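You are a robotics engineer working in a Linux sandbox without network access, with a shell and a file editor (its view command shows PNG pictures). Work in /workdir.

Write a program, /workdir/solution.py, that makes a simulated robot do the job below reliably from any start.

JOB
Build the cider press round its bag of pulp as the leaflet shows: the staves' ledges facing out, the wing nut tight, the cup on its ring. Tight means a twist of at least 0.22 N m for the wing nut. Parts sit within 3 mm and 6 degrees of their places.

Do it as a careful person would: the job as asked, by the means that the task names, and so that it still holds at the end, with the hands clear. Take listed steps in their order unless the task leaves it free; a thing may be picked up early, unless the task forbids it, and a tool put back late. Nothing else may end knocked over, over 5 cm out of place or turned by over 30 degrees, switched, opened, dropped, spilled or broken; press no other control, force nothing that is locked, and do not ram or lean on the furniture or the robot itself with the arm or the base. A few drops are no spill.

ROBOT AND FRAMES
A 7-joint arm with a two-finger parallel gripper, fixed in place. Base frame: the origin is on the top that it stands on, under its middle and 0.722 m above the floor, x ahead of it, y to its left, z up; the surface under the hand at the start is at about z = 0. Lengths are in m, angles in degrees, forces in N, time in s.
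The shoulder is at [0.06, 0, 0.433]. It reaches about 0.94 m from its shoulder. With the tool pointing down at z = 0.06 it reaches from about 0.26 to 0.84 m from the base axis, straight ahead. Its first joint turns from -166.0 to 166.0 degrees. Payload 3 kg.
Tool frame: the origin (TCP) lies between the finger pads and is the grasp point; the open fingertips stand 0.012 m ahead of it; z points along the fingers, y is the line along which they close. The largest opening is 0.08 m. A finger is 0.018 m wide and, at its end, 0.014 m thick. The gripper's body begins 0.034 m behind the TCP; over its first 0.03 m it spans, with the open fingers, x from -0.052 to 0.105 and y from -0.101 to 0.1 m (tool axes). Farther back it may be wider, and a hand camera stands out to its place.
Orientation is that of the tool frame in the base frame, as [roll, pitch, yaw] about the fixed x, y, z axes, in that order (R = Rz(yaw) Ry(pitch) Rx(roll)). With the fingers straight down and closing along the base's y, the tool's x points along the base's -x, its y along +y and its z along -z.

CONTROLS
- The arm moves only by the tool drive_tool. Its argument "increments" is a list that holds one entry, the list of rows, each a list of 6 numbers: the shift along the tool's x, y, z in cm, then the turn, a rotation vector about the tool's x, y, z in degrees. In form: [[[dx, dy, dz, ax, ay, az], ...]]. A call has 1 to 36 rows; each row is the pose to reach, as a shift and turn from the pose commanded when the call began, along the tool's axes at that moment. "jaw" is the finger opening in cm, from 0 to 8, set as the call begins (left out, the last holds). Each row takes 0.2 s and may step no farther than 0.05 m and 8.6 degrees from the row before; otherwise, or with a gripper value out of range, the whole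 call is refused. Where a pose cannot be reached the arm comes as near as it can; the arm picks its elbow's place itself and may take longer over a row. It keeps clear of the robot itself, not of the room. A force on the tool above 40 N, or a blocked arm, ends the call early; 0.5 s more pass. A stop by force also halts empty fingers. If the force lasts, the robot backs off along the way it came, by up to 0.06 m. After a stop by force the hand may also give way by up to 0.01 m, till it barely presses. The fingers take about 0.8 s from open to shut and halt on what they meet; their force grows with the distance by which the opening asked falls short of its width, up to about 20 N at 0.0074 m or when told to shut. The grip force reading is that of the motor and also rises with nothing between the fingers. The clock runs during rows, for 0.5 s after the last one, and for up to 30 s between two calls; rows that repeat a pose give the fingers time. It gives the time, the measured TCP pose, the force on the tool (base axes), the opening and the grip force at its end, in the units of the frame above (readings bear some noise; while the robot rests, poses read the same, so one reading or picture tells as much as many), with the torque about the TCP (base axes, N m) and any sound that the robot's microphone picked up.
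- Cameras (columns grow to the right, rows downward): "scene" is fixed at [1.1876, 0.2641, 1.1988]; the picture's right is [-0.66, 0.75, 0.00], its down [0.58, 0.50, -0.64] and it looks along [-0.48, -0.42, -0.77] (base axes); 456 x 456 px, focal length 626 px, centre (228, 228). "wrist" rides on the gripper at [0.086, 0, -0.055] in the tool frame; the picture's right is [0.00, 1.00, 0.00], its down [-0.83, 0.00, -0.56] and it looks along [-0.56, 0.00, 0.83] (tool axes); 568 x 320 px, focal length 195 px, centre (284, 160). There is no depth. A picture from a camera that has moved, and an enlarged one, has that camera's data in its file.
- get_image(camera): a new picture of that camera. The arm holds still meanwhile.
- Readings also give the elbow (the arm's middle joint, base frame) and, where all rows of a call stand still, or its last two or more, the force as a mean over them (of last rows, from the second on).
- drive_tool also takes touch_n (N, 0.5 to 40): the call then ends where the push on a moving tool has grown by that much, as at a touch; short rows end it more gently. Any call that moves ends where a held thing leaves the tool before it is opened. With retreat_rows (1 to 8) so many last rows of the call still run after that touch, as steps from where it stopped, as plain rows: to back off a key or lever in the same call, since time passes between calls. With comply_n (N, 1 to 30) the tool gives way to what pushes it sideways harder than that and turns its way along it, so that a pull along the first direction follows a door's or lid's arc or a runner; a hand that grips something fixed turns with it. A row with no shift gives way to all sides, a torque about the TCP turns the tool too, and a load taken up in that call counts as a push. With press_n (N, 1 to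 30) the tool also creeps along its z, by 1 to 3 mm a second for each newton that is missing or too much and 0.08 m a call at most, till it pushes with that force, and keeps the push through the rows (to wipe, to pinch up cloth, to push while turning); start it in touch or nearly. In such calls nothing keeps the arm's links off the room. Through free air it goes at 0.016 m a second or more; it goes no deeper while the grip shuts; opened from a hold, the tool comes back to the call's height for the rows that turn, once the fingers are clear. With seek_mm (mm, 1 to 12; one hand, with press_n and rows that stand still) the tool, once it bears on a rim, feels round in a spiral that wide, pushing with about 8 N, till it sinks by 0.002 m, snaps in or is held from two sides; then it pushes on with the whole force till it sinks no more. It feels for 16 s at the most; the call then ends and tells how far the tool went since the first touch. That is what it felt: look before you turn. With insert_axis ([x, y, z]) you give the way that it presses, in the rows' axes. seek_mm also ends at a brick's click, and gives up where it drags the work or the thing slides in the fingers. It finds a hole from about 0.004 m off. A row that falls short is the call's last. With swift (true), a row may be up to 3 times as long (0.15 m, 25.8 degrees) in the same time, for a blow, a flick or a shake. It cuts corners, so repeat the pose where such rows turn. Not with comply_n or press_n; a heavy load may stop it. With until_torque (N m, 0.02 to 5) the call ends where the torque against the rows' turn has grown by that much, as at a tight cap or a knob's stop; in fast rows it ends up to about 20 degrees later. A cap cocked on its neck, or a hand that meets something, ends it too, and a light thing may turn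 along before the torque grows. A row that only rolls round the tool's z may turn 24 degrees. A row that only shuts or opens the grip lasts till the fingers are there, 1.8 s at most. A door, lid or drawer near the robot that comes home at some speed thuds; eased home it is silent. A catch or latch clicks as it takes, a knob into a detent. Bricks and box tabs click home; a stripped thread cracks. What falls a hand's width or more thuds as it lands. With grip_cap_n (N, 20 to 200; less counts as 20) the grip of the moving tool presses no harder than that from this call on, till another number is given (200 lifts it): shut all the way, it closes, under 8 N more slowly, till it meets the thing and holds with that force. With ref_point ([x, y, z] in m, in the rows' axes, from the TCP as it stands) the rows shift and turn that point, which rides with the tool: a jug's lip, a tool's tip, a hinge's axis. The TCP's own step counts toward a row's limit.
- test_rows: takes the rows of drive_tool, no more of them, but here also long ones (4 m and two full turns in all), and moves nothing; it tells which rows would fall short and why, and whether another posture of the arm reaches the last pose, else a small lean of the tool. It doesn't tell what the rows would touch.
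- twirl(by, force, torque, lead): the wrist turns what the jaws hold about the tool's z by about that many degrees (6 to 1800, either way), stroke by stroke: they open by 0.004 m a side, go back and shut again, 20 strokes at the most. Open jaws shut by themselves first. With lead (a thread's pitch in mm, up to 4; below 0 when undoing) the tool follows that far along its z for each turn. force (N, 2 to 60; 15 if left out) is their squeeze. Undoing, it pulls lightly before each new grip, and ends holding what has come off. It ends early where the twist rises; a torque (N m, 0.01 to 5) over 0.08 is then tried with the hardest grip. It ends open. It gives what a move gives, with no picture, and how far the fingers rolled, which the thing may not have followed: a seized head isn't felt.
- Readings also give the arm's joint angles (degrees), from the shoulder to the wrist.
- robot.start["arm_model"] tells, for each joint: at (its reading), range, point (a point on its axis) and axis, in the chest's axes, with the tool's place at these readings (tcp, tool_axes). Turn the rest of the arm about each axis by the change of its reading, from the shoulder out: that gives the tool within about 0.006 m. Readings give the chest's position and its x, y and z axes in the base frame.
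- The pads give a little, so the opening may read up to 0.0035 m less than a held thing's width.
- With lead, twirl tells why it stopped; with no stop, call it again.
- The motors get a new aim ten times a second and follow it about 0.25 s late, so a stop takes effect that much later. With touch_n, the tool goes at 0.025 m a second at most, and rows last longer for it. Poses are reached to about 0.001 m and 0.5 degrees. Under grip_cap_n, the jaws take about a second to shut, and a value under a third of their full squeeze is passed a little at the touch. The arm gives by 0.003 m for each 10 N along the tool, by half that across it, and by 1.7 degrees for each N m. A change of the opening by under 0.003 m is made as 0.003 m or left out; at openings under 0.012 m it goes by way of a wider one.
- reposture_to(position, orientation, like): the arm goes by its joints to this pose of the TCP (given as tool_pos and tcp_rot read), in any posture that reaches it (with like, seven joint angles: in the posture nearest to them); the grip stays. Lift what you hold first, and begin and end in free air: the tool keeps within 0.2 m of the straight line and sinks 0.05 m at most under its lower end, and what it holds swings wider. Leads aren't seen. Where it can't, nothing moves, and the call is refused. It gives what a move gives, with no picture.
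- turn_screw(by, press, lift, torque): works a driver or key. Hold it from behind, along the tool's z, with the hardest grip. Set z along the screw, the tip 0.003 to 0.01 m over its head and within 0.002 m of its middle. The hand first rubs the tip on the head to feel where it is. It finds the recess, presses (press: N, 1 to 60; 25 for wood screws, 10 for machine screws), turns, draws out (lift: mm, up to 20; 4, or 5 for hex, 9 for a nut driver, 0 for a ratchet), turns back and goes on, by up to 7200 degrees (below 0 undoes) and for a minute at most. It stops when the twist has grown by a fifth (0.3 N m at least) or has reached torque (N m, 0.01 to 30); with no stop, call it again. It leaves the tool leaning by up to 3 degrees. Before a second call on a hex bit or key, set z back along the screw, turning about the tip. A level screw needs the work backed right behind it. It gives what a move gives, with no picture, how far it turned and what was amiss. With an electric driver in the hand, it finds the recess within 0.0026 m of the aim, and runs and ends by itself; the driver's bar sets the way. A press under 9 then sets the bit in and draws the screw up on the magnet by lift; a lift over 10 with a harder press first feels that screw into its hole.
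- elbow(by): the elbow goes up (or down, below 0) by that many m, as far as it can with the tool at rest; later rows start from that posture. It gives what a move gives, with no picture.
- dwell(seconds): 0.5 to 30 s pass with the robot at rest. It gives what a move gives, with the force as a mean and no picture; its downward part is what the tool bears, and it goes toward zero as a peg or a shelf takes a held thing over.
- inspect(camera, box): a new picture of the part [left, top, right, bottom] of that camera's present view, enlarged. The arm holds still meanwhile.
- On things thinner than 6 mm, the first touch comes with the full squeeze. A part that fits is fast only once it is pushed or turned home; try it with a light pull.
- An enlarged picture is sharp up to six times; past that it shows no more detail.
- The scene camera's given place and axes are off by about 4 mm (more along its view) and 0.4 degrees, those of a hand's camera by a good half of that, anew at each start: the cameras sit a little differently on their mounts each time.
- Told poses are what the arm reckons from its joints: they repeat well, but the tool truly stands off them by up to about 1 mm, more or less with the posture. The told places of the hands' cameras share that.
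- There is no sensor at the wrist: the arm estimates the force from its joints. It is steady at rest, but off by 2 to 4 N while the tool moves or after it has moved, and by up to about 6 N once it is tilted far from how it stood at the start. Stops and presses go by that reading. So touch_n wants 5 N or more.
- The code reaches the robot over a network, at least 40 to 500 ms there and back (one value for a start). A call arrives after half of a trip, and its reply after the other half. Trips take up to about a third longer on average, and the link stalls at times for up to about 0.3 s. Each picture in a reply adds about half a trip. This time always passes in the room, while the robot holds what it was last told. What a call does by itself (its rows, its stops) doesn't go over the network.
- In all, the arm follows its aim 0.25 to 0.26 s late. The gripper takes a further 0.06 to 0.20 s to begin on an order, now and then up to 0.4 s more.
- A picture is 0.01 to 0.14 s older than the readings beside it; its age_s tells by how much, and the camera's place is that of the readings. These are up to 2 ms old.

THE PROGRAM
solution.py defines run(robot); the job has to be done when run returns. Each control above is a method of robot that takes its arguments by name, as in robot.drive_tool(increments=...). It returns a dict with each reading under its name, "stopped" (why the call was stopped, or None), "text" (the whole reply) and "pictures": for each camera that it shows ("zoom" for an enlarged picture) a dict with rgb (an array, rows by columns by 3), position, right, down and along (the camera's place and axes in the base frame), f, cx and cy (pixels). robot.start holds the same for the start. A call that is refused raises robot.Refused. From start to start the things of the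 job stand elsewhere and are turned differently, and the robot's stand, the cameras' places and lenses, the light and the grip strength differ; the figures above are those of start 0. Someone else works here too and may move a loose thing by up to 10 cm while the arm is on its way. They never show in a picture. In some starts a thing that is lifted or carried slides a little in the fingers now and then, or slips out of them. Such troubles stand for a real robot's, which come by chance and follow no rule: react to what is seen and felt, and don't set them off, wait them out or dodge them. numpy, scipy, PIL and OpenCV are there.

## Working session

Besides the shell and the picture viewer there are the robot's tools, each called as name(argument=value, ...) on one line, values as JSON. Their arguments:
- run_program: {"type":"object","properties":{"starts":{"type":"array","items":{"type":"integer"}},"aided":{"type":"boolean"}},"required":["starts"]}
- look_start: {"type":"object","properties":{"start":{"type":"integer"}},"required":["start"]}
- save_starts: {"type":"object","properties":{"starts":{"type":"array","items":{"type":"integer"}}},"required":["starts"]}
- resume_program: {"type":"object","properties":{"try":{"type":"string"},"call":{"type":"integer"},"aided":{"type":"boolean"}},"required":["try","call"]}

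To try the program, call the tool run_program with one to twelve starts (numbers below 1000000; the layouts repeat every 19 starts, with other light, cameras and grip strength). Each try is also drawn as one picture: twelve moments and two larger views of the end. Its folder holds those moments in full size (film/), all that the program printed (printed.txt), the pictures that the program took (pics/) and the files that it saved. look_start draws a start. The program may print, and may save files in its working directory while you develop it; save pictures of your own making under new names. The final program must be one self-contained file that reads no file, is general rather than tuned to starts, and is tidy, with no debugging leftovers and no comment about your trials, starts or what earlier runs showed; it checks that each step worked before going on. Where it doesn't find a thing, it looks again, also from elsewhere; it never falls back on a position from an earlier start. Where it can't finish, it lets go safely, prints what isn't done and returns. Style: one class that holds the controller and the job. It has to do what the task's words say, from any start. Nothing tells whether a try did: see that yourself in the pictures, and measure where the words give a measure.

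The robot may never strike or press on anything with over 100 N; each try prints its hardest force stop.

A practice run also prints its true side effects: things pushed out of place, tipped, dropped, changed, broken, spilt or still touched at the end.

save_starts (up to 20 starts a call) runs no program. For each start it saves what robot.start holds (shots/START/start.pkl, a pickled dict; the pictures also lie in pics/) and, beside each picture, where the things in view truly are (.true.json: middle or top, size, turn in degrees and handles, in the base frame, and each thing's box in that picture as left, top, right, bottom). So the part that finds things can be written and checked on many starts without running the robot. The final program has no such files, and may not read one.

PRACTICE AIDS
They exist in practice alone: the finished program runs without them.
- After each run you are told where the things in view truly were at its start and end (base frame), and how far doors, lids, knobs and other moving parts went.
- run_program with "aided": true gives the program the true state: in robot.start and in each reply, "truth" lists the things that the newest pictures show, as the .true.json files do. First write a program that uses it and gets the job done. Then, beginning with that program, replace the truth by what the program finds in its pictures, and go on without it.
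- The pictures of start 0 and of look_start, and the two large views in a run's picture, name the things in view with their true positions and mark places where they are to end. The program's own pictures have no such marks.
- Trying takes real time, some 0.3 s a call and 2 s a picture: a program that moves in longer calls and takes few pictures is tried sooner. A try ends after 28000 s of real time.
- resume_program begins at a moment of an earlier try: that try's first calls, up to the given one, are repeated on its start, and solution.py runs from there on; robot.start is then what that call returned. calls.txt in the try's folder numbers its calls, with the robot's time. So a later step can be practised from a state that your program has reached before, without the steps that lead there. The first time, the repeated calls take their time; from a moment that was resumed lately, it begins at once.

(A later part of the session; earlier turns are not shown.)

```bash
cd /workdir && cat dev/p6_control.py
```

```text
# ---------------------------------------------------------------- the controller and the job

RUN_UP = np.array([1.5, 1.5, 5]) * MM
PECKS = [(0, 0), (0, 0), (1.2, 0), (-1.2, 0), (0, 1), (0, -1), (2.4, 0), (-2.4, 0), (1.2, 1), (-1.2, -1), (1.2, -1), (-1.2, 1)]
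PITCH, STROKE, TIGHT = 1.6 * MM, (-80, 100), 0.45
Mishap, Impasse = InterruptedError, LookupError


class CiderPress:
    """Drives the robot through the leaflet's steps."""

    def __init__(self, robot):
        self.robot = robot
        self.random = np.random.default_rng(0)
        self.limits = np.array(robot.start["arm_model"]["range"]).T
        self.mount = np.eye(4)
        self.things = [make_thing("pedestal", np.eye(4))]
        self.focal = robot.start["pictures"]["wrist"]["f"]
        self.caution, self.shunned, self.tight = 1.0, [], False
        self.mat = self.stand = self.footing = None
        self.held = self.hold = self.known_hold = self.grip = None
        self.opening = robot.start["width"]
        self.note(robot.start)
        self.aim = self.above = self.tool

    # ------------------------------------------------------------ moving

    def note(self, reply):
        self.tool = pose(reply["tool_pos"], Rotation.from_euler("xyz", reply["tcp_rot"], degrees=True).as_matrix())
        self.joints = np.array(reply["joint angles"])
        self.force, self.torque = np.array(reply["ft_force"]), np.array(reply["ft_torque"])
        self.width = reply["width"]
        self.stopped = reply["stopped"]
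        self.reply = reply
        log_stop(self)
        if self.held and self.width < max(self.grip.width - 0.005, 0.3 * self.grip.width):
            part, self.held, self.aim = self.held, None, self.tool
            part.pose, part.last, part.lost = NOWHERE, self.tool @ self.hold, True
            raise Mishap(f"the {part.name} slipped out of the fingers")

    def rows(self, poses):
        twists = [twist_between(np.eye(4), inverse(self.aim) @ p) for p in poses]
        return [[np.r_[100 * t[:3], np.degrees(t[3:])].round(4).tolist() for t in twists]]

    def move(self, *targets, stride=0.025, swing=7.0, rest=0, **options):
        """Moves the tool in straight lines. Only a move that feels its way (options) may be stopped."""
        poses = [self.aim]
        for target in targets:
            start = poses[-1]
            distance, degrees = gap(start, target)
            count = int(max(distance / stride, degrees / swing)) + 1
            poses += [twisted(start, twist_between(start, target) * (k + 1) / count) for k in range(count)]
        poses = poses[1:] + poses[-1:] * rest
        while poses:
            part, poses = poses[:36], poses[36:]
            self.note(self.robot.drive_tool(increments=self.rows(part), **options))
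            distance, degrees = gap(self.tool, part[-1])
            if self.stopped or distance > 0.008 or degrees > 4:
                self.aim = self.tool
                if options:
                    return
                self.shunned.append(poses[-1] if poses else part[-1])
                raise Mishap(f"the hand did not get where it was to go: {self.stopped}")
            self.aim = part[-1]

    def jaws(self, opening, **options):
        self.opening = min(opening, 0.08)
        self.move(self.aim, jaw=round(100 * self.opening, 3), **options)

    def travel(self, joints):
        """Takes the arm to that posture through free air."""
        clutter = self.clutter()
        route = self.route(self.joints, joints, clutter)
        if route is None:
            self.shunned.append(link_poses(joints)[7])
            raise Mishap("no free way for the arm")
        for posture in route:
            self.swing_to(posture)

    def swing_to(self, joints, splits=2):
        """Goes to the posture by the joints, in stages where the tool's path would bulge or sag."""
        places = link_poses(np.linspace(self.joints, joints, 9))[:, 7, :3, 3]
        bulge = np.linalg.norm(places - np.linspace(places[0], places[-1], 9), axis=1).max()
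        if bulge > 0.14 or places[:, 2].min() < places[[0, -1], 2].min() - 0.03:
            self.swing_to((self.joints + joints) / 2, splits)
            self.swing_to(joints, splits)
            return
        target = link_poses(joints)[7]
        angles, self.above = Rotation.from_matrix(target[:3, :3]).as_euler("xyz", degrees=True), None
        try:
            reply = self.robot.reposture_to(position=target[:3, 3].tolist(), orientation=angles.tolist(), like=joints.tolist())
        except self.robot.Refused:
            log("refused", self.joints, joints, splits)
            if splits:
                self.swing_to((self.joints + joints) / 2, splits - 1)
                self.swing_to(joints, splits - 1)
            else:
                self.move(*link_poses(np.linspace(self.joints, joints, 6))[1:, 7], stride=0.015, swing=5)
                self.above = self.aim
            return
        self.note(reply)
        log_swing(self, joints)
        arrived = not self.stopped and gap(self.tool, target)[0] < 0.01
        self.aim = self.above = target if arrived else self.tool
        if not arrived:
            self.shunned.append(target)
            raise Mishap(f"the arm was stopped on its way: {self.stopped}")

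    # ------------------------------------------------------------ room for the arm and the hand

    def others(self, *skipped):
        return [t for t in self.things if t is not self.held and not any(t is s for s in skipped)]

    def clutter(self, *skipped):
        return make_clutter(self.others(*skipped))

    def floor(self, points):
        """Height up to which the room under the points counts as taken."""
        return ground(self.mat, points, 0.004) if self.mat else np.full(points.shape[:-1], 0.29)

    def room(self, centres, sizes, clutter):
        """The least free space round a set of balls (..., ball, 3)."""
        above = centres[..., 2] - self.floor(centres)
        return (np.minimum(clutter.tree.query(centres, distance_upper_bound=0.15)[0], above) - sizes).min(-1)

    def arm_room(self, joints, clutter):
        """Free space round the arm's links, and between the hand and the arm."""
        frames = link_poses(joints)
        balls = arm_balls(frames)
        hand = np.einsum("nij,kj->nki", frames[:, 7, :3, :3], HAND_BALLS[:, :3]) + frames[:, None, 7, :3, 3]
        outer, sizes = np.concatenate([balls[:, 10:], hand], 1), np.r_[BALL_SIZE[10:], HAND_BALLS[:, 3]]
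        column = np.clip(outer[..., 2:], 0.1, SHOULDER[2]) * Z + SHOULDER * (X + Y)
        girth = np.interp(outer[..., 2], (0.12, 0.2), (0.078, 0.06))
        to_column = (np.linalg.norm(outer - column, axis=2) - girth - sizes).min(1)
        to_arm = np.linalg.norm(outer[:, :, None] - balls[:, None, :4], axis=3) - BALL_SIZE[:4] - sizes[:, None]
        to_wrist = np.linalg.norm(hand[:, :, None] - balls[:, None, 7:11], axis=3) - BALL_SIZE[7:11] - HAND_BALLS[:, 3:]
        to_itself = np.minimum(to_column, to_arm.min((1, 2))) - 0.014 * self.caution
        return np.minimum.reduce([self.room(balls, BALL_SIZE, clutter), to_itself, to_wrist.min((1, 2)) + 0.02])

    def air(self, tools, clutter):
        """Free space round the hand, and what it carries, at tool poses on its way."""
        balls = HAND_BALLS
        if self.held:
            points = carry(self.hold, self.held.shape.marks)
            balls = np.r_[balls, np.c_[points, np.full(len(points), 0.006)]]
        centres = np.einsum("nij,kj->nki", tools[:, :3, :3], balls[:, :3]) + tools[:, None, :3, 3]
        return self.room(centres, balls[:, 3], clutter)

    def hand_room(self, tool, opening, clutter, sweep=0):
        """Free space round the hand's true shape, up to 0.02 m. The fingertips may go near the ground."""
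        hand = hand_shape(round(opening / MM), sweep)
        corners = carry(tool, hand.corners)
        height = corners[:, 2] - self.floor(corners)
        least = min(0.02, np.where(hand.corners[:, 2] > 0, 8 * (height - 0.7 * MM), height).min())
        return least if least < 0 else clearance(hand, tool, clutter, least)

    def strain(self, joints):
        """How awkward postures are: near the joints' ends, stretched, or with the elbow aside."""
        spare = np.minimum(joints - self.limits[0], self.limits[1] - joints)
        return (np.sum(np.maximum(1 - spare / 25, 0) ** 2, -1) + np.maximum(1 - joints[..., 3] / 55, 0) ** 2 * 3
                + (np.maximum(joints[..., 3] - 152, 0) / 8) ** 2 + (joints[..., 2] / 110) ** 2 + (joints[..., 4] / 200) ** 2)

    def postures(self, *tools):
        """The rows of postures that take the tool through those poses, the easiest first."""
        joints = np.stack([solve_arm(tool, ROLLS).reshape(-1, 7) for tool in tools], 1)
        valid = ((joints > self.limits[0] + 4) & (joints < self.limits[1] - 4)).all((1, 2)) & (joints[..., 3] > 36).all(1)
        joints = joints[valid & (np.abs(np.diff(joints, axis=1)) < 50).all((1, 2))]
        return joints[np.argsort(self.strain(joints).max(1))]

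    def freedom(self, joints, clutter):
        """Free space round the arm, the hand and its load in each posture."""
        return np.minimum(self.air(link_poses(joints)[:, 7], clutter), self.arm_room(joints, clutter) + 0.012)

    def free_stretch(self, start, end, ends, clutter):
        """How far a line of postures keeps its height and its distance, or at least gains them near the route's ends."""
        joints = np.linspace(start, end, int(np.abs(end - start).max() / 2) + 3)
        places = link_poses(joints)[:, 7, :3, 3]
        gone = np.linalg.norm(places[:, None] - ends.places, axis=2)
        needed = np.minimum(ends.margin, (ends.freedom - 0.003 + 0.1 * gone).min(1))
        lowest = np.minimum(0.18, (ends.places[:, 2] - 0.01 + 0.3 * gone).min(1))
        blocked = np.flatnonzero((self.freedom(joints, clutter) < needed) | (places[:, 2] < lowest))
        return joints[max(blocked[0] - 3, 0)] if len(blocked) else end

    def raised(self, joints, height, scatter=0.0):
        """The posture most like that one with the tool higher up and nearer to a handy reach; the tool leans if it must."""
        tool = link_poses(joints)[7]
        out = (tool[:3, 3] - SHOULDER) * (X + Y)
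        step = np.clip(0.45 - np.linalg.norm(out), -height, height) * unit(out) / 2 + self.random.normal(height * Z, scatter)
        options = self.postures(pose(step) @ tool)[:, 0]
        costs = np.abs(options - joints).max(1) + 10 * self.strain(options)
        if costs.min(initial=np.inf) < 75:
            return options[costs.argmin()]
        rates = link_poses(joints + np.eye(7)[:4])[:, 7, :3, 3] - tool[:3, 3]
        return np.clip(joints + np.r_[np.linalg.lstsq(rates.T, step, 0.1)[0], 0, 0, 0], *(self.limits + DETOUR_MARGINS))

    def route(self, start, end, clutter):
        """The postures by which to go to the end: by way of raised ones, or else as two trees of them find."""
        both = np.array([start, end])
        ends = Record(places=link_poses(both)[:, 7, :3, 3], freedom=self.freedom(both, clutter))
        trees = [[start]], [[end]]

        def grow(tree, aim):
            path = min(tree, key=lambda path: np.linalg.norm((path[-1] - aim) * JOINT_WEIGHTS))
            tree.append([*path, self.free_stretch(path[-1], aim, ends, clutter)])
            return tree[-1][-1]

        for attempt in range(400):
            side, ends.margin = attempt % 2, np.interp(attempt, (40, 250), (0.022, 0.011))
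            if attempt < 7 or attempt % 6 < 2:
                aim = self.raised(both[side], 0.07 * (1 + (attempt - 1) // 2 % 3), 0.06 * (attempt > 6)) if attempt else start
            else:
                near = trees[side][self.random.integers(len(trees[side]))][-1]
                toward = (both[1 - side] - near) * self.random.random((16, 7)) + self.random.normal(0, 30, (16, 7))
                aims = np.clip(near + toward * self.random.uniform(0.2, 1), *(self.limits + DETOUR_MARGINS))
                aim = aims[np.argmax(np.minimum(self.freedom(aims, clutter), 0.07))]
            aim = grow(trees[side], aim)
            if grow(trees[1 - side], aim) is aim:
                path, route = [*trees[0][-1], *trees[1][-1][-2::-1]], []
                while len(path) > 1:
                    path = path[next((k for k in range(len(path) - 1, 1, -1)
                                      if self.free_stretch(path[0], path[k], ends, clutter) is path[k]), 1):]
                    route.append(path[0])
                return route
        return None

    # ------------------------------------------------------------ looking

    def snap(self, points=None, margin=0.01):
        """A picture by the hand's camera, enlarged to the points, or to all above the fingers."""
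        box_ = np.array([93, 0, 475, 215])
        if points is not None:
            camera = Record(pose=self.tool @ CAMERA @ self.mount, f=self.focal, centre=WRIST_SIZE / 2)
            pixels = project(camera, points)
            pad = margin * camera.f / np.linalg.norm(points - camera.pose[:3, 3], axis=1).min()
            low, high = np.clip([pixels.min(0) - pad, pixels.max(0) + pad], 0, WRIST_SIZE)
            half = WRIST_SIZE * np.clip(((high - low) / WRIST_SIZE).max(), 1 / 6, 1) / 2
            middle = np.clip((low + high) / 2, half, WRIST_SIZE - half)
            box_ = np.r_[middle - half, middle + half]
        picture = self.robot.inspect(camera="wrist", box=np.round(box_).astype(int).tolist())["pictures"]["zoom"]
        view = make_view(picture, self.mount)
        self.aim = self.tool = view.tool = view.told @ inverse(CAMERA)
        view.blockers = [Record(shape=finger_shape(round(self.width / MM)), pose=view.tool)]
        return view

    def face(self, point, eyes, merit=None):
        """Takes the camera to the best of the eyes that it can reach, looking at the point."""
        clutter, options = self.clutter(), []
        for k, eye in enumerate(eyes):
            along = unit(point - eye)
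            side = unit(np.cross(along, [0.6, 0.8, 0.01]))
            frame = pose(eye, np.c_[side, np.cross(along, side), along])
            tools = np.array([frame @ turn(Z, roll) @ inverse(SIGHT) for roll in range(0, 360, 30)])
            for tool in tools[self.air(tools, clutter) > 0.02]:
                joints = self.postures(tool)[:12, 0]
                if len(joints):
                    cost = self.strain(joints) + np.abs(joints - self.joints).max(1) / 70
                    options.append((cost.min() - (0 if merit is None else merit[k]), joints[cost.argmin()]))
        for _, joints in sorted(options, key=lambda option: option[0])[:40]:
            if self.arm_room(joints[None], clutter)[0] > 0.02 and self.route(self.joints, joints, clutter):
                try:
                    self.travel(joints)
                    return True
                except Mishap as mishap:
                    print(f"Setback: {mishap}.")
        return False

    def survey_spots(self):
        """Points of the table to look at: those on or near the mat as the scene camera shows it."""
        spots = np.array([(x, y, 0) for x in np.arange(-0.3, 0.95, 0.2) for y in np.arange(-0.9, 0.95, 0.2)])
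        reach = np.linalg.norm(spots[:, :2] - SHOULDER[:2], axis=1)
        spots = spots[(reach > 0.13) & (reach < 0.9)]
        scene = make_view(self.robot.start["pictures"]["scene"])
        cells = np.stack([*np.meshgrid(np.arange(-0.5, 1.2, 0.01), np.arange(-1.2, 1.2, 0.01)), np.zeros((240, 170))], -1)
        green = is_green(sample(scene, cells)) & in_frame(scene, cells) & (np.linalg.norm(cells, axis=2) < 1.1)
        green = cv2.morphologyEx(green.astype(np.uint8), cv2.MORPH_OPEN, np.ones((5, 5)))
        if green.sum() > 1000:
            spots = spots[cKDTree(cells[green > 0]).query(spots)[0] < 0.19]
        return spots

    def survey(self, scatter=0.0):
        """Pictures of the whole table from above."""
        views, spots = [], [spot + self.random.normal(0, scatter, 3) * (X + Y) for spot in self.survey_spots()]
        while spots:
            here = (self.tool @ CAMERA)[:3, 3]
            spot = spots.pop(int(np.argmin([np.linalg.norm((s - here)[:2]) + 0.3 * np.radians(bearing(s - SHOULDER))
                                            for s in spots])))
            outward = unit((spot - SHOULDER) * (X + Y))
            aside = np.array([0, -0.1, 0.1, -0.2, 0.2, 0.3])
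            if self.face(spot, [spot + 0.45 * Z + a * outward for a in aside], -6 * np.abs(aside)):
                views.append(self.snap())
        return views
```

```bash
cd /workdir && for r in 030 031 032 033; do echo "== $r"; grep -v "\[view" runs/${r}_start84/log.txt | cut -c1-260 | head -16; done; grep -n "nut" dev/p4_shapes.py dev/p4b_grips.py | cut -c1-260
```

```text
== 030
 q7 10 T [ 0.46  0.04 -0.04] F [-2.7 -3.7  2.5] 0.0286  nut -82.7 lag 0.0 z 206.1 (0.79) pres 300,348,120/-90 half 301,346,169/-90 301,407,169/91 pack 282,377,193/91 318,376,193/91 iron 300,377,209/68
 q7 26 T [ 0.08 -0.19  0.08] F [-3.3 -4.1  3.2] 0.0286  nut -98.6 lag 0.0 z 206.0 (0.81) pres 300,348,120/-90 half 301,346,169/-90 301,407,169/91 pack 282,377,193/91 318,376,193/91 iron 300,377,209/68
 q7 30 T [0.48 0.52 0.04] F [-2.1 -4.7  3.5] 0.0286  nut -102.8 lag 0.1 z 206.0 (0.81) pres 300,348,120/-90 half 301,346,169/-90 301,407,169/91 pack 282,377,193/91 318,376,193/91 iron 300,377,209/68
 q7 34 T [-0.23 -0.22  0.16] F [-3.2 -1.8  2.2] 0.0286  nut -106.6 lag 0.2 z 206.0 (0.80) pres 300,348,120/-90 half 301,346,169/-90 301,407,169/91 pack 282,377,193/91 318,376,193/91 iron 300,377,209/68
 q7 38 T [-0.13  0.16  0.18] F [-2.5 -1.6  2.4] 0.0286  nut -110.7 lag 0.2 z 205.9 (0.81) pres 300,348,120/-90 half 301,346,169/-90 301,407,169/91 pack 282,377,193/91 318,376,193/91 iron 300,377,209/68
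 q7 42 T [0.58 0.59 0.16] F [-1.5 -5.4  3.9] 0.0286  nut -114.3 lag 0.3 z 206.1 (0.79) pres 300,348,120/-90 half 301,345,169/-90 301,407,169/91 pack 282,376,193/91 318,376,193/91 iron 300,377,209/69
 q7 46 T [-0.12  0.21  0.12] F [-2.2 -3.2  3. ] 0.0286  nut -118.0 lag 0.4 z 206.0 (0.80) pres 300,348,120/-90 half 301,407,169/91 302,345,169/-90 pack 283,376,193/92 318,376,193/92 iron 300,377,209/69
 q7 50 T [-0.16 -0.1   0.37] F [-2.6 -0.4  2. ] 0.0286  nut -121.8 lag 0.6 z 205.8 (0.78) pres 300,348,120/-90 half 301,407,169/91 302,345,169/-89 pack 283,376,193/92 319,376,193/93 iron 300,377,209/70
 q7 53 T [0.12 0.15 0.37] F [-1.   1.9  1.9] 0.0286  nut -124.8 lag 1.0 z 205.9 (0.79) pres 300,348,120/-90 half 301,407,169/91 303,344,169/-89 pack 283,375,193/93 319,377,193/94 iron 301,376,209/71
 q7 58 T [0.29 0.17 0.53] F [-1.9 -2.4  2.3] 0.0289  nut -126.9 lag 3.2 z 206.0 (0.79) pres 300,348,120/-90 half 301,407,169/91 304,344,169/-88 pack 284,375,193/94 319,377,193/95 iron 301,376,209/72
 q7 62 T [0.2  0.26 0.25] F [-2.1 -1.6  1.7] 0.0292  nut -128.0 lag 6.5 z 206.1 (0.80) pres 300,348,120/-90 half 301,407,169/91 304,344,169/-88 pack 284,375,193/94 320,377,193/95 iron 301,376,209/72
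 q7 66 T [0.27 0.17 0.22] F [-2.  -1.9  1.6] 0.0296  nut -128.5 lag 9.8 z 205.8 (0.79) pres 300,348,120/-90 half 301,407,169/91 304,345,169/-88 pack 284,375,193/95 320,377,193/95 iron 301,376,209/72
 q7 70 T [ 0.22  0.17 -0.03] F [-1.5  3.   1.9] 0.0296  nut -129.2 lag 13.4 z 206.1 (0.80) pres 300,348,120/-90 half 301,407,169/91 304,345,169/-88 pack 284,375,193/95 320,377,193/95 iron 301,376,209/72
 q7 74 T [0.26 0.16 0.11] F [-2.   2.1  2. ] 0.0299  nut -129.4 lag 17.3 z 205.8 (0.77) pres 300,348,120/-90 half 301,407,169/91 304,345,169/-88 pack 284,375,193/95 320,377,193/95 iron 301,376,209/72
 q7 78 T [0.14 0.2  0.02] F [-2.4  2.3  2.1] 0.0296  nut -129.8 lag 21.1 z 205.8 (0.78) pres 300,348,120/-90 half 301,406,169/91 304,345,169/-88 pack 284,375,193/95 320,377,193/95 iron 301,376,209/72
 q7 82 T [ 0.22  0.14 -0.14] F [ 0.  -0.2  2.1] 0.0296  nut -129.8 lag 25.1 z 206.2 (0.78) pres 300,348,120/-90 half 301,406,169/91 304,345,169/-89 pack 283,375,193/95 320,377,193/95 iron 301,376,209/72
== 031
 q7 42 T [0.38 0.45 0.15] F [-0.5 -4.3  1.9] 0.0286  nut -114.4 lag 0.3 z 205.9 (0.80) pres 300,348,120/-90 half 301,345,169/-90 301,407,169/91 pack 282,377,193/91 318,376,193/91 iron 300,377,209/68
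dwell q7 42 T [0.52 0.35 0.11] F [-0.9 -3.9  1.8] 0.0286  nut -114.9 lag -0.0 z 206.1 (0.81) pres 300,348,120/-90 half 301,407,169/91 303,345,169/-90 pack 284,375,193/93 319,377,193/95 iron 301,376,209/72
 q7 47 T [0.22 0.4  0.35] F [-1.3 -3.4  2. ] 0.0286  nut -119.2 lag 0.4 z 206.2 (0.79) pres 300,348,120/-90 half 301,407,169/91 303,345,169/-90 pack 284,375,193/93 319,377,193/95 iron 301,376,209/72
dwell q7 47 T [-0.13  0.1  -0.14] F [-1.7 -3.7  2.3] 0.0286  nut -119.8 lag 0.1 z 205.7 (0.78) pres 300,349,120/-90 half 301,407,169/91 303,345,169/-90 pack 284,374,193/93 320,377,193/95 iron 301,376,209/72
open q7 47 T [-0.01  0.06 -0.02] F [ 1.  -0.7  1.2] 0.0405  nut -119.7 lag 0.2 z 205.8 (0.82) pres 300,349,120/-90 half 301,407,169/91 303,345,169/-90 pack 284,374,193/93 320,377,193/95 iron 301,376,209/72
dwell q7 47 T [0.   0.07 0.  ] F [ 1.1 -0.6  1.4] 0.0405  nut -119.8 lag 0.1 z 205.7 (0.82) pres 300,349,120/-90 half 301,407,169/91 303,345,169/-90 pack 284,374,193/93 320,377,193/95 iron 301,376,209/72
shut q7 47 T [0.01 0.08 0.03] F [ 1.2 -1.   1.6] 0.0286  nut -119.8 lag 0.1 z 205.9 (0.78) pres 300,349,120/-90 half 301,407,169/91 303,345,169/-90 pack 284,374,193/93 320,377,193/95 iron 301,376,209/72
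 q7 60 T [-0.01  0.2   0.45] F [-3.4  0.6  2. ] 0.0292  nut -125.2 lag 8.1 z 205.9 (0.80) pres 300,349,120/-90 half 301,407,169/91 303,345,169/-90 pack 284,374,193/93 320,377,193/95 iron 301,376,209/72
open q7 61 T [0.   0.15 0.13] F [ 0.8 -0.2  2.1] 0.0405  nut -125.2 lag 8.1 z 206.1 (0.83) pres 300,349,120/-90 half 301,407,169/91 304,345,169/-90 pack 284,374,193/93 320,377,193/95 iron 301,376,209/73
dwell q7 61 T [0.01 0.14 0.13] F [ 0.8 -0.5  2.1] 0.0405  nut -125.2 lag 8.1 z 206.0 (0.81) pres 300,349,120/-90 half 301,407,169/91 304,345,169/-90 pack 284,374,193/93 320,377,193/95 iron 301,376,209/73
== 032
fwd q7 45 T [ 0.08 -0.03  0.09] F [ 1.2 -0.7  0.6] 0.0405  nut -83.0 lag 34.2 z 205.9 (0.81) pres 300,348,120/-90 half 301,346,169/-90 301,407,169/91 pack 282,377,193/91 318,376,193/91 iron 300,377,209/68
shut q7 45 T [0.19 0.03 0.05] F [-1.3  0.9  0.4] 0.0286  nut -82.1 lag 34.9 z 206.2 (0.78) pres 300,348,120/-90 half 301,346,169/-90 301,407,169/91 pack 282,377,193/91 318,376,193/91 iron 300,377,209/68
 q7 66 T [0.15 0.13 0.24] F [-0.2  4.6  0.8] 0.0286  nut -103.5 lag 35.1 z 205.8 (0.80) pres 300,348,120/-90 half 301,346,169/-90 301,407,169/91 pack 282,377,193/91 318,376,193/91 iron 300,377,209/68
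 q7 97 T [0.41 0.04 0.67] F [-2.4 -2.9  1.7] 0.0289  nut -129.6 lag 40.2 z 206.0 (0.78) pres 300,348,120/-90 half 301,345,169/-89 301,407,169/91 pack 282,377,193/91 318,376,193/91 iron 300,377,209/69
open q7 88 T [ 0.15  0.11 -0.11] F [ 0.4 -0.3  0.6] 0.0398  nut -129.8 lag 31.0 z 205.8 (0.82) pres 300,348,120/-90 half 301,407,169/91 303,345,169/-89 pack 283,376,193/93 319,376,193/93 iron 300,376,209/70
dwell q7 88 T [ 0.16  0.11 -0.11] F [ 0.4 -0.3  0.3] 0.0398  nut -129.8 lag 31.1 z 205.8 (0.82) pres 300,348,120/-90 half 301,407,169/91 303,345,169/-89 pack 283,376,193/93 319,376,193/93 iron 300,376,209/70
dwell q7 88 T [ 0.15  0.13 -0.1 ] F [ 0.6 -0.2  0.4] 0.0398  nut -129.8 lag 31.1 z 205.8 (0.82) pres 300,348,120/-90 half 301,407,169/91 303,345,169/-89 pack 283,376,193/93 319,376,193/93 iron 300,376,209/70
dwell q7 88 T [ 0.16  0.13 -0.11] F [ 0.6 -0.3  0.5] 0.0398  nut -129.9 lag 31.0 z 205.8 (0.82) pres 300,348,120/-90 half 301,407,169/91 303,345,169/-89 pack 283,376,193/93 319,376,193/93 iron 300,376,209/70
== 033
open q7 45 T [ 0.06 -0.06  0.07] F [ 0.2 -0.7  1.7] 0.0405  nut -116.3 lag 0.7 z 205.8 (0.83) pres 300,348,120/-90 half 301,345,169/-90 301,407,169/91 pack 282,377,193/91 318,376,193/91 iron 300,377,209/69
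dwell q7 45 T [ 0.03 -0.06  0.07] F [ 0.1 -0.5  1.9] 0.0405  nut -116.3 lag 0.7 z 205.8 (0.83) pres 300,348,120/-90 half 301,345,169/-90 301,407,169/91 pack 282,377,193/91 318,376,193/91 iron 300,377,209/69
dwell q7 45 T [ 0.04 -0.06  0.08] F [ 0.1 -0.5  1.7] 0.0405  nut -116.3 lag 0.7 z 205.7 (0.82) pres 300,348,120/-90 half 301,345,169/-90 301,407,169/91 pack 282,377,193/91 318,376,193/91 iron 300,377,209/69
open q7 52 T [ 0.21  0.16 -0.06] F [ 0.7 -0.1  1.3] 0.0394  nut -121.9 lag 2.1 z 206.1 (0.81) pres 300,348,120/-90 half 301,407,169/91 302,345,169/-89 pack 283,376,193/92 318,376,193/92 iron 300,376,209/70
dwell q7 52 T [ 0.21  0.15 -0.06] F [0.5 0.  1.2] 0.0394  nut -121.9 lag 2.1 z 206.1 (0.81) pres 300,348,120/-90 half 301,407,169/91 302,345,169/-89 pack 283,376,193/92 318,376,193/92 iron 300,376,209/70
dwell q7 52 T [ 0.2   0.15 -0.06] F [0.5 0.1 1.3] 0.0394  nut -121.9 lag 2.1 z 206.2 (0.81) pres 300,348,120/-90 half 301,407,169/91 302,345,169/-89 pack 283,376,193/92 318,376,193/92 iron 300,376,209/70
shut q7 51 T [0.35 0.23 0.35] F [-1.4  1.1  1.4] 0.0286  nut -122.7 lag 0.8 z 205.9 (0.78) pres 300,348,120/-90 half 301,407,169/91 303,344,169/-89 pack 283,376,193/93 319,376,193/93 iron 301,376,209/71
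dwell q7 51 T [0.36 0.14 0.04] F [-2.1  1.4  1.2] 0.0286  nut -123.5 lag 0.4 z 205.8 (0.79) pres 300,348,120/-90 half 301,406,169/91 304,344,169/-89 pack 283,375,193/94 319,377,193/95 iron 301,376,209/72
dwell q7 51 T [ 0.28  0.27 -0.08] F [-2.1  1.1  1.3] 0.0286  nut -123.6 lag 0.2 z 205.7 (0.78) pres 300,348,120/-90 half 301,406,169/91 304,344,169/-89 pack 283,375,193/94 319,377,193/95 iron 301,376,209/72
dev/p4_shapes.py:33:def nut_shape():
dev/p4_shapes.py:49:    "wing nut": nut_shape(),
dev/p4b_grips.py:107:    seat("wing nut", 0, (0, 0, 216), 30, [(0, 0, 44), (0, 0, 11)]),
dev/p4b_grips.py:147:    """Distance and angle by which the seat's part at that pose is off the place; the nut may be anywhere on its thread."""
dev/p4b_grips.py:150:    distance = np.linalg.norm(slip * ((0.5, 0.5, 0.05) if seat.name == "wing nut" else (1, 1, 0.7)))
```

```bash
cd /workdir && for s in 75 76 77 78 79 80 81 82 83 84 85 86; do echo "== $s: $(grep -c 'turned' runs/029_start$s/log.txt) turned; stops: $(grep 'turned True' runs/029_start$s/log.txt | sed 's/.*turned True//' | cut -c1-70 | tr '\n' '|')"; done; grep -A400 "drop seat" runs/029_start78/log.txt | grep -E "turned|in seat" | tail -32 | cut -c1-150
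```

```text
== 75: 65 turned; stops:  [ 0.3 -0.8  1.8] [-0.04  0.46 -0.08] 87.2 0.0285| [-0.5  0.5  0.6] [ 0.02 -0.24  0.02] -80.3 0.0285| [-0.4 -0.5  0. ] [0.21 0.29 0.17] -30.4 0.0292|
== 76: 57 turned; stops:  [-0.3  0.1  0.8] [0.18 0.27 0.05] 45.6 0.0294| [-0.2  1.1  0.7] [ 0.12 -0.07  0.31] 83.2 0.029|
== 77: 55 turned; stops:  [ 1.6  0.8 -0.3] [-0.43  0.01 -0.37] 34.5 0.0285| [ 1.1 -2.3  1.8] [ 0.22  0.36 -0.28] 83.1 0.0286|
== 78: 65 turned; stops:  [-2.6  3.3  0.1] [-0.24 -0.29 -0.42] 60.8 0.0285| [1.1 3.1 0. ] [-0.32  0.03 -0.46] 94.7 0.0285|
== 79: 52 turned; stops:  [-1.6  0.6  0.9] [-0.08 -0.02 -0.07] 42.5 0.0286|
== 80: 53 turned; stops:  [-1.   1.9 -0.9] [0.12 0.05 0.13] 55.8 0.0285|
== 81: 56 turned; stops:  [-1.1  0.6  0.1] [-0.53 -0.54  0.22] 92.8 0.0283| [ 2.4 -0.2  0.1] [-0.26  0.59 -0.11] 40.3 0.0286|
== 82: 54 turned; stops:  [ 0.  -2.2  2. ] [-0.1  -0.04 -0.16] -3.5 0.0285|
== 83: 53 turned; stops:  [0.5 0.4 1.2] [ 0.11 -0.26  0.05] 29.3 0.0285|
== 84: 60 turned; stops:  [0.1 0.1 1.3] [0.46 0.04 0.08] 40.5 0.0286|
== 85: 52 turned; stops:  [-6.1 -2.4  2.5] [ 0.3  -0.11  0.01] 36.1 0.0284|
== 86: 52 turned; stops:  [1.  0.7 1.7] [ 0.27 -0.32  0.  ] 61.0 0.0287|
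    turned False [-0.4 -5.3 13.8] [ 0.26  0.67 -0.21] 64.7 0.0285
    turned False [-3.6  7.2 -3.5] [-0.73 -0.58 -0.23] 93.1 0.0285
    turned False [-3.3  7.2  1.7] [-0.48  0.27 -0.22] 94.5 0.0285
    turned False [-2.1  5.6  0. ] [-0.56 -0.22 -0.22] 97.5 0.0285
  in seat [ -0.5  -0.1 208.3][-0.3  0.1 14.8] [0.82, 0.37, 0.39, 0.42, 0.47, 0.31, 0.3, 0.31, 0.43, 0.5, 0.46, 0.41] 70.02
    turned False [ 1.9  4.3 -1.1] [-0.44  0.16 -0.17] -12.4 0.0285
    turned False [ 1.5 -2.1  4. ] [ 0.22  0.52 -0.26] 27.3 0.0285
    turned False [-1.5  3.1  0.3] [-0.17 -0.56 -0.1 ] 65.1 0.0285
    turned False [-1.9  7.8 -0.7] [-0.52 -0.21 -0.05] 92.4 0.0285
    turned False [-1.5  6.7  3.3] [-0.53  0.52 -0.15] 96.3 0.0285
  in seat [ -0.5  -0.1 207.5][   0.    -0.1 -162.3] [0.81, 0.39, 0.37, 0.43, 0.44, 0.29, 0.29, 0.31, 0.46, 0.46, 0.43, 0.39] 69.47
    turned False [-0.7  3.   0.3] [-0.18 -0.29 -0.17] -14.3 0.0285
    turned False [-1.8 -3.4  4. ] [ 0.26  0.41 -0.13] 25.5 0.0285
    turned False [-1.2  3.4  1.2] [-0.42  0.23 -0.08] 63.8 0.0285
    turned False [-3.8  5.3 -0.4] [ 0.08 -0.15 -0.21] 91.9 0.0285
    turned False [-2.8  5.7 -0.7] [ 0.07  0.08 -0.12] 95.1 0.0285
  in seat [ -0.6  -0.  206.8][-0.   0.2 18.4] [0.81, 0.39, 0.42, 0.42, 0.45, 0.27, 0.27, 0.3, 0.47, 0.46, 0.43, 0.39] 65.98
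    turned False [0.8 2.4 1. ] [-0.31  0.38 -0.1 ] -14.6 0.0285
    turned False [-1.   0.5  0.2] [-0.09 -0.07 -0.17] 25.8 0.0285
    turned True [-2.6  3.3  0.1] [-0.24 -0.29 -0.42] 60.8 0.0285
    turned False [-0.5  1.7  1. ] [ 0.07 -0.17  0.34] 62.3 0.0285
    turned False [-0.9 -0.7  1.8] [ 0.01 -0.21  0.35] 64.6 0.0285
    turned False [-0.7  0.1  2.2] [0.06 0.03 0.51] 66.7 0.0285
    turned False [0.4 0.7 1.6] [0.11 0.12 0.44] 69.0 0.0285
    turned False [0.9 0.5 0.9] [-0.1   0.1   0.43] 71.4 0.0289
    turned False [ 0.3  1.2 -1.7] [-0.07 -0.06  0.37] 73.5 0.0293
    turned False [ 0.6  3.2 -0.2] [-0.41 -0.02 -0.27] 94.5 0.0285
    turned True [1.1 3.1 0. ] [-0.32  0.03 -0.46] 94.7 0.0285
    turned False [0.3 2.5 0.8] [-0.31  0.16  0.49] 93.9 0.0285
    turned False [0.9 2.5 0.9] [-0.23  0.09  0.5 ] 94.5 0.0289
  in seat [114.8  -0.1  18.4][ 0.2 -0.1 35. ] [0.84, 0.84] 62.66
  in seat [116.6  -0.6  18.5][ 0.2 -0.1 35. ] [0.89] 62.68
```

```bash
cd /workdir && sed -n 33,41p dev/p4_shapes.py | cut -c1-200; for s in 75 76 77 78 79 80 81 82 83 84 85 86; do grep "final wing" runs/029_start$s/log.txt | cut -c1-60; done; cat > dev/resume.txt <<'E'
/workdir/runs/029_start84/state15.pk
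say('start')
self.move(*self.rolls(STROKE[1]-self.joints[6],PITCH),swing=8,until_torque=0.35); r=self.reply; self.jaws(0.04); log(r['text'][:300],r['ft_torque'],r['joint angles'][6],r['width']); say('open')
self.note(robot.dwell(seconds=4)); say('dwell')
E
python3 dev/build.py x_tight
```

```text
def nut_shape():
    wing = [carry(shift(z=16.5) @ turn(Y, 90), lathe((5.6, 14), (5.6, 48), sides=16)),
            carry(shift(54, 0, 16.5), lathe((4.2, -9), (9, -4), (9, 4), (4.2, 9), sides=16))]
    return make_shape([lathe((15, 0), (15, 26)), *around(wing, 2)],
                      circles=[(0, 26, 6.3, 1), (0, 0, 6.3, -1)], piece=5)


SHAPES = {
    "mat": mat_shape(),
  final wing nut [  0.5   0.  205.8][  -0.1    0.4 -141.8] [
  final wing nut [  0.4   0.1 205.4][-0.3 -0.6  8.8] [0.0005
  final wing nut [  0.    2.  206.4][ -0.6  -0.7 -76. ] [0.0
  final wing nut [ -0.2   0.2 205.5][  -0.2   -0.3 -165. ] [
  final wing nut [ -0.1  -0.1 205.2][  -0.2    0.1 -107.9] [
  final wing nut [  0.4   0.1 205. ][  -0.1   -0.  -148.4] [
  final wing nut [  0.4  -0.1 205.4][ -0.4   0.  -40.5] [0.0
  final wing nut [  0.1   0.4 205.4][  0.4  -0.1 140. ] [0.0
  final wing nut [ -0.1  -0.2 205.5][   0.3    0.2 -170.4] [
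  final wing nut [  0.8  -0.4 205.5][ -0.    1.5 123.6] [0.0
  final wing nut [  0.1   0.1 205.1][  0.   -0.2 141.3] [0.0
  final wing nut [  0.2   0.1 205.6][-0.1 -0.1 80.1] [0.0005
2268 lines
```

resume_program(try="029_start84", call=812, aided=true)

```text
start 84: the program ran to its end; ended at 1215 s after 9 calls; force stops 0; side effects: none; picture: runs/034_start84/film.png
truly, at the start (base frame, m): press stand middle [0.299, 0.347, 0.12], turned -90.0 degrees; stave middle [0.136, 0.78, 0.062], turned -128.0 degrees; stave middle [0.141, 0.672, 0.062], turned -163.0 degrees; stave middle [0.204, 0.812, 0.062], turned 122.0 degrees; stave middle [0.33, 0.568, 0.062], turned -164.0 degrees; stave middle [0.418, 0.543, 0.062], turned 41.0 degrees; stave middle [0.073, 0.464, 0.016], turned -26.0 degrees; stave middle [0.455, 0.426, 0.062], turned -40.0 degrees; stave middle [0.459, 0.619, 0.062], turned -8.0 degrees; hoop middle [0.351, 0.743, 0.017], turned 79.0 degrees; half plate middle [0.12, 0.294, 0.021], turned 89.0 degrees; half plate middle [0.209, 0.074, 0.023], turned -90.0 degrees; packing block middle [0.152, 0.377, 0.019], turned -110.0 degrees; packing block middle [0.389, 0.098, 0.019], turned -105.0 degrees; iron disc middle [0.266, -0.004, 0.015], turned 12.0 degrees; enamel cup middle [0.251, -0.104, 0.027], turned -12.0 degrees
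truly, at the end (base frame, m): press stand middle [0.3, 0.348, 0.12], turned -90.0 degrees; stave middle [0.3, 0.315, 0.128], turned 0.0 degrees; stave middle [0.3, 0.436, 0.128], turned -180.0 degrees; stave middle [0.343, 0.419, 0.128], turned 135.0 degrees; stave middle [0.343, 0.333, 0.128], turned 45.0 degrees; stave middle [0.24, 0.375, 0.128], turned -89.0 degrees; stave middle [0.258, 0.333, 0.128], turned -44.0 degrees; stave middle [0.257, 0.418, 0.128], turned -135.0 degrees; stave middle [0.36, 0.376, 0.128], turned 90.0 degrees; hoop middle [0.301, 0.377, 0.166], turned -89.0 degrees; half plate middle [0.301, 0.407, 0.169], turned 91.0 degrees; half plate middle [0.301, 0.346, 0.169], turned -90.0 degrees; packing block middle [0.282, 0.377, 0.193], turned 91.0 degrees; packing block middle [0.318, 0.376, 0.193], turned 91.0 degrees; iron disc middle [0.3, 0.377, 0.209], turned 68.0 degrees; enamel cup middle [0.251, -0.104, 0.027], turned -12.0 degrees
```

```bash
cd /workdir && grep -v "\[view" $(ls -d runs/*|tail -1)/log.txt | cut -c1-400
```

```text
start q7 -79 T [ 0.58 -0.1  -0.03] F [-1.1 -1.3  1. ] 0.0286  nut 7.3 lag -0.0 z 206.8 (0.82) pres 300,348,120/-90 half 301,346,169/-90 301,407,169/91 pack 282,377,193/91 318,376,193/91 iron 300,377,209/68
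time: 1208.7
tool_pos: [0.3004, 0.3753, 0.2359]
tcp_rot: [-179.9, -0.2, -109.0]
ft_force: [-0.5, -1.4, 0.4]
ft_torque: [0.45, 0.26, 0.0]
width: 0.0286
grip_force: 36.9
joint angles: [147.8, -74.6, -91.3, 140.8, -81.1, 77.5, 36.4]
elbow: [0.3617, -0.0931, 0.515]
joints allow a turn about the tool's z [0.45, 0.26, 0.0] 36.4 0.0286
open q7 36 T [0.17 0.08 0.09] F [-0.2 -1.5  0.3] 0.0405  nut -108.8 lag -0.4 z 205.9 (0.83) pres 300,348,120/-90 half 301,346,169/-90 301,407,169/91 pack 282,377,193/91 318,376,193/91 iron 300,377,209/68
dwell q7 36 T [0.16 0.08 0.09] F [-0.3 -1.4  0.5] 0.0405  nut -108.8 lag -0.4 z 205.8 (0.83) pres 300,348,120/-90 half 301,346,169/-90 301,407,169/91 pack 282,377,193/91 318,376,193/91 iron 300,377,209/68
```

```bash
cd /workdir && for s in 75 76 77 78 79 80 81 82 83 84 85 86; do echo "$s $(grep gripped runs/029_start$s/log.txt | awk '{print $4}' | sort -n | awk '{a[NR]=$1} END{print a[int(NR/2)]}') $(grep -c . runs/029_start$s/calls.txt)"; done; grep -n "until_torque" runs/029_start76/calls.txt | tail -4 | cut -c1-200; tail -3 runs/034_start84/calls.txt | cut -c1-200; ls runs/029_start76
```

```text
75 26.9 902
76 27.1 824
77 35.2 2171
78 44.0 886
79 43.9 1017
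80 21.9 919
81 41.0 1016
82 36.0 892
83 26.0 1606
84 36.9 890
85 28.9 939
86 37.0 973
819 1214.6 s dwell
820 1214.7 s inspect
821 1214.9 s get_image
calls.txt
film
film.png
log.txt
pics
printed.txt
solution.py
state01.pk
state02.pk
state03.pk
state04.pk
state05.pk
state06.pk
state07.pk
state08.pk
state09.pk
state10.pk
state11.pk
state12.pk
state13.pk
state14.pk
state15.pk
state16.pk
state17.pk
v001.pk
v001.png
v002.pk
v002.png
v003.pk
v003.png
v004.pk
v004.png
v005.pk
v005.png
v006.pk
v006.png
v007.pk
v007.png
v008.pk
v008.png
v009.pk
v009.png
v010.pk
v010.png
v011.pk
v011.png
v012.pk
v012.png
v013.pk
v013.png
v014.pk
v014.png
v015.pk
v015.png
v016.pk
v016.png
v017.pk
v017.png
v018.pk
v018.png
v019.pk
v019.png
v020.pk
v020.png
v021.pk
v021.png
v022.pk
v022.png
v023.pk
v023.png
v024.pk
v024.png
v025.pk
v025.png
v026.pk
v026.png
v027.pk
v027.png
v028.pk
v028.png
v029.pk
v029.png
v030.pk
v030.png
v031.pk
v031.png
v032.pk
v032.png
v033.pk
v033.png
v034.pk
v034.png
v035.pk
v035.png
v036.pk
v036.png
v037.pk
v037.png
v038.pk
v038.png
v039.pk
v039.png
v040.pk
v040.png
v041.pk
v041.png
v042.pk
v042.png
v043.pk
v043.png
v044.pk
v044.png
v045.pk
v045.png
v046.pk
v046.png
v047.pk
v047.png
v048.pk
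v048.png
v049.pk
v049.png
v050.pk
v050.png
v051.pk
v051.png
v052.pk
v052.png
v053.pk
v053.png
v054.pk
v054.png
v055.pk
v055.png
v056.pk
v056.png
v057.pk
v057.png
v058.pk
v058.png
v059.pk
v059.png
v060.pk
v060.png
v061.pk
v061.png
v062.pk
v062.png
v063.pk
v063.png
v064.pk
v064.png
v065.pk
v065.png
v066.pk
v066.png
v067.pk
v067.png
v068.pk
v068.png
v069.pk
v069.png
v070.pk
v070.png
v071.pk
v071.png
v072.pk
v072.png
v073.pk
v073.png
v074.pk
v074.png
v075.pk
v075.png
v076.pk
v076.png
v077.pk
v077.png
v078.pk
v078.png
v079.pk
v079.png
v080.pk
v080.png
v081.pk
v081.png
v082.pk
v082.png
v083.pk
v083.png
v084.pk
v084.png
v085.pk
v085.png
v086.pk
v086.png
v087.pk
v087.png
v088.pk
v088.png
v089.pk
v089.png
v090.pk
v090.png
v091.pk
v091.png
v092.pk
v092.png
v093.pk
v093.png
v094.pk
v094.png
v095.pk
v095.png
v096.pk
v096.png
v097.pk
v097.png
v098.pk
v098.png
v099.pk
v099.png
v100.pk
v100.png
v101.pk
v101.png
v102.pk
v102.png
v103.pk
v103.png
v104.pk
v104.png
v105.pk
v105.png
v106.pk
v106.png
v107.pk
v107.png
v108.pk
v108.png
v109.pk
v109.png
v110.pk
v110.png
v111.pk
v111.png
v112.pk
v112.png
v113.pk
v113.png
v114.pk
v114.png
v115.pk
v115.png
v116.pk
v116.png
v117.pk
v117.png
v118.pk
v118.png
v119.pk
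v119.png
v120.pk
v120.png
v121.pk
v121.png
v122.pk
v122.png
v123.pk
v123.png
v124.pk
v124.png
v125.pk
v125.png
v126.pk
v126.png
v127.pk
v127.png
v128.pk
v128.png
v129.pk
v129.png
v130.pk
v130.png
v131.pk
v131.png
v132.pk
v132.png
v133.pk
v133.png
v134.pk
v134.png
v135.pk
v135.png
v136.pk
v136.png
v137.pk
v137.png
v138.pk
v138.png
v139.pk
v139.png
v140.pk
v140.png
v141.pk
v141.png
v142.pk
v142.png
v143.pk
v143.png
v144.pk
v144.png
v145.pk
v145.png
v146.pk
v146.png
v147.pk
v147.png
v148.pk
v148.png
v149.pk
v149.png
v150.pk
v150.png
v151.pk
v151.png
v152.pk
v152.png
v153.pk
v153.png
v154.pk
v154.png
v155.pk
v155.png
v156.pk
v156.png
v157.pk
v157.png
v158.pk
v158.png
v159.pk
v159.png
v160.pk
v160.png
v161.pk
v161.png
v162.pk
v162.png
v163.pk
v163.png
v164.pk
v164.png
v165.pk
v165.png
v166.pk
v166.png
v167.pk
v167.png
v168.pk
v168.png
v169.pk
v169.png
v170.pk
v170.png
v171.pk
v171.png
v172.pk
v172.png
v173.pk
v173.png
v174.pk
v174.png
v175.pk
v175.png
v176.pk
v176.png
v177.pk
v177.png
v178.pk
v178.png
v179.pk
v179.png
v180.pk
v180.png
v181.pk
v181.png
v182.pk
v182.png
v183.pk
v183.png
v184.pk
v184.png
v185.pk
v185.png
v186.pk
v186.png
v187.pk
v187.png
v188.pk
v188.png
v189.pk
v189.png
v190.pk
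v190.png
v191.pk
v191.png
v192.pk
v192.png
v193.pk
v193.png
v194.pk
v194.png
v195.pk
v195.png
v196.pk
v196.png
v197.pk
v197.png
v198.pk
v198.png
v199.pk
v199.png
v200.pk
v200.png
v201.pk
v201.png
v202.pk
v202.png
v203.pk
v203.png
v204.pk
v204.png
v205.pk
v205.png
v206.pk
v206.png
v207.pk
v207.png
v208.pk
v208.png
v209.pk
v209.png
v210.pk
v210.png
v211.pk
v211.png
v212.pk
v212.png
v213.pk
v213.png
v214.pk
v214.png
v215.pk
v215.png
v216.pk
v216.png
v217.pk
v217.png
v218.pk
v218.png
v219.pk
v219.png
v220.pk
v220.png
v221.pk
v221.png
```

```bash
cd /workdir && grep -v "\[view" runs/029_start80/log.txt | grep -E "turned|in seat" | tail -18 | cut -c1-110; awk 'NR>=800 && NR<=880 {printf "%s:%s ", $1, substr($4,1,2)}' runs/029_start80/calls.txt; echo; sed -n 1,30p dev/dbg.py | cut -c1-160
```

```text
    turned False [-2.8  0.3  1.2] [ 0.13 -0.03  0.19] 4.4 0.0285
    turned False [-3.1  4.7 -1.1] [ 0.19 -0.01  0.27] 49.4 0.0285
    turned False [-0.7  3.6  1.5] [0.05 0.09 0.24] 94.2 0.0285
    turned False [3.8 5.6 0.4] [-0.02  0.09  0.22] 99.8 0.0285
  in seat [ -0.8   0.2 207.3][  0.2  -0.2 171.1] [0.82, 0.47, 0.45, 0.4, 0.41, 0.34, 0.28, 0.31, 0.34, 0.44, 0
    turned False [-1.6  1.2 -0.9] [0.26 0.17 0.09] -35.6 0.0285
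    turned False [-3.3  2.  -0.8] [0.25 0.08 0.21] 9.2 0.0285
    turned False [-3.9  3.3 -0.4] [-0.2  -0.05  0.21] 54.4 0.0285
    turned False [-0.2  4.2 -0.9] [0.12 0.11 0.12] 99.2 0.0285
  in seat [ -0.6   0.5 206.4][-0.3  0.1 -8.7] [0.83, 0.83, 0.49, 0.38, 0.44, 0.31, 0.32, 0.32, 0.33, 0.46, 0.3
    turned False [ 2.2  1.4 -1.4] [0.04 0.34 0.14] -36.0 0.0285
    turned False [-3.6  2.5 -0.7] [ 0.17 -0.26  0.19] 8.7 0.0285
    turned False [-3.5  2.1 -1.8] [ 0.03 -0.26  0.44] 53.2 0.0285
    turned True [-1.   1.9 -0.9] [0.12 0.05 0.13] 55.8 0.0285
    turned False [ 1.3  0.7 -1.4] [-0.12 -0.09  0.58] 58.0 0.0285
    turned False [ 1.1  0.8 -1.1] [0.11 0.11 0.51] 61.2 0.0289
  in seat [113.4  -0.6  18.5][0.  0.2 4.2] [0.84, 0.84] 59.77
  in seat [117.4  -0.4  18.5][0.  0.2 4.3] [0.85] 63.59
800:in 801:dr 802:dr 803:dr 804:dr 805:dr 806:dr 807:dr 808:dr 809:dr 810:dr 811:dr 812:in 813:in 814:dr 815:dr 816:dr 817:dr 818:dr 819:dr 820:dr 821:dr 822:dr 823:dr 824:dr 825:in 826:in 827:dr 828:dr 829:dr 830:dr 831:dr 832:dr 833:dr 834:dr 835:dr 836:dr 837:dr 838:dr 839:in 840:in 841:dr 842:dr 843:dr 844:dr 845:dr 846:dr 847:dr 848:dr 849:dr 850:dr 851:dr 852:in 853:in 854:dr 855:dr 856:dr 857:dr 858:dr 859:dr 860:dr 861:dr 862:dr 863:dr 864:dr 865:dr 866:dr 867:re 868:re 869:in 870:in 871:dr 872:in 873:dr 874:dr 875:dr 876:dr 877:in 878:re 879:re 880:re 
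import pickle, os, time, warnings
warnings.filterwarnings('ignore',message='Gimbal')
np.set_printoptions(suppress=True, linewidth=200, legacy='1.25')
def _r(x):
    if isinstance(x,(np.ndarray,float,np.floating)): return np.round(x,4 if np.abs(x).max(initial=0)<0.1 else 2)
    if isinstance(x,(list,tuple)): return [_r(y) for y in x]
    return x
import builtins,sys
_live=os.path.basename(os.getcwd())[:3].isdigit()
_out=open('log.txt','w') if _live else sys.stdout
def print(*a,**k):
    if _live and 'file' not in k: builtins.print(*a,file=_out,flush=True)
    builtins.print(*a,**k)
def log(*a):
    builtins.print(*[str(_r(x)).replace('the force on the tool changed by as much as was asked; the commanded pose now lies on the row\'s line, as far along as 
def show(T):
    return '%s%s'%((T[:3,3]*1000).round(1),Rotation.from_matrix(T[:3,:3]).as_euler('xyz',degrees=True).round(1))
_n=[0]
def log_view(tag,view,things,others):
    if not os.path.basename(os.getcwd())[:3].isdigit(): return
    _n[0]+=1; log('   [view %d]'%_n[0])
    cv2.imwrite('v%03d.png'%_n[0],view.image[...,::-1].astype(np.uint8))
    pickle.dump(dict(tag=tag,view={k:v for k,v in vars(view).items() if k not in('image','blockers','mask')},things=[(t.name,t.pose) for t in things],
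        others=[(t.name,t.pose) for t in others if not any(t is x for x in things)],blockers=[b.shape.high[1] for b in view.blockers]),open('v%03d.pk'%_n[0],'wb
_k=[0]
def log_state(job):
    _k[0]+=1
    log('## state',_k[0],'time',job.reply['time'],'cpu %.0f'%time.process_time())
    pickle.dump(dict(mount=job.mount,footing=job.footing,things=[(t.name,t.pose,[i for i,s in enumerate(LEAFLET) if s is t.seat]) for t in job.things],time=job.
        held=[i for i,t in enumerate(job.things) if t is job.held],hold=job.hold,grip=job.grip,start=dict(arm_model=job.robot.start['arm_model'],pictures=job.ro
```

```bash
cd /workdir && cat > dev/resume.txt <<'E'
/workdir/runs/029_start80/state15.pk
say('start')
t=self.reply['time']; self.move(*self.rolls(STROKE[1]-self.joints[6],PITCH),swing=8,until_torque=0.45); r=self.reply; self.jaws(0.04); log(r['time']-t,r['stopped'],r['ft_torque'],r['joint angles'][6],r['width']); say('open')
self.jaws(0); self.move(self.aim@turn(Z,32),swing=17); r=self.reply; self.jaws(0.04); log(r['ft_torque'],r['joint angles'][6],r['width']); say('open')
self.jaws(0); say('shut')
for k in range(14): self.move(self.aim@turn(Z,3)); say('step')
self.move(self.aim@turn(Z,-90)); say('back')
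for k in range(5): self.move(self.aim@turn(Z,3)); say('free')
self.jaws(0.04)
E
sed -i "s/lag(),truth(),\*sound/lag(),truth() if tag in ('open','start') else '',*sound/; s/'F',self.force,//" dev/x_tight.py; python3 dev/build.py x_tight
```

```text
2268 lines
```

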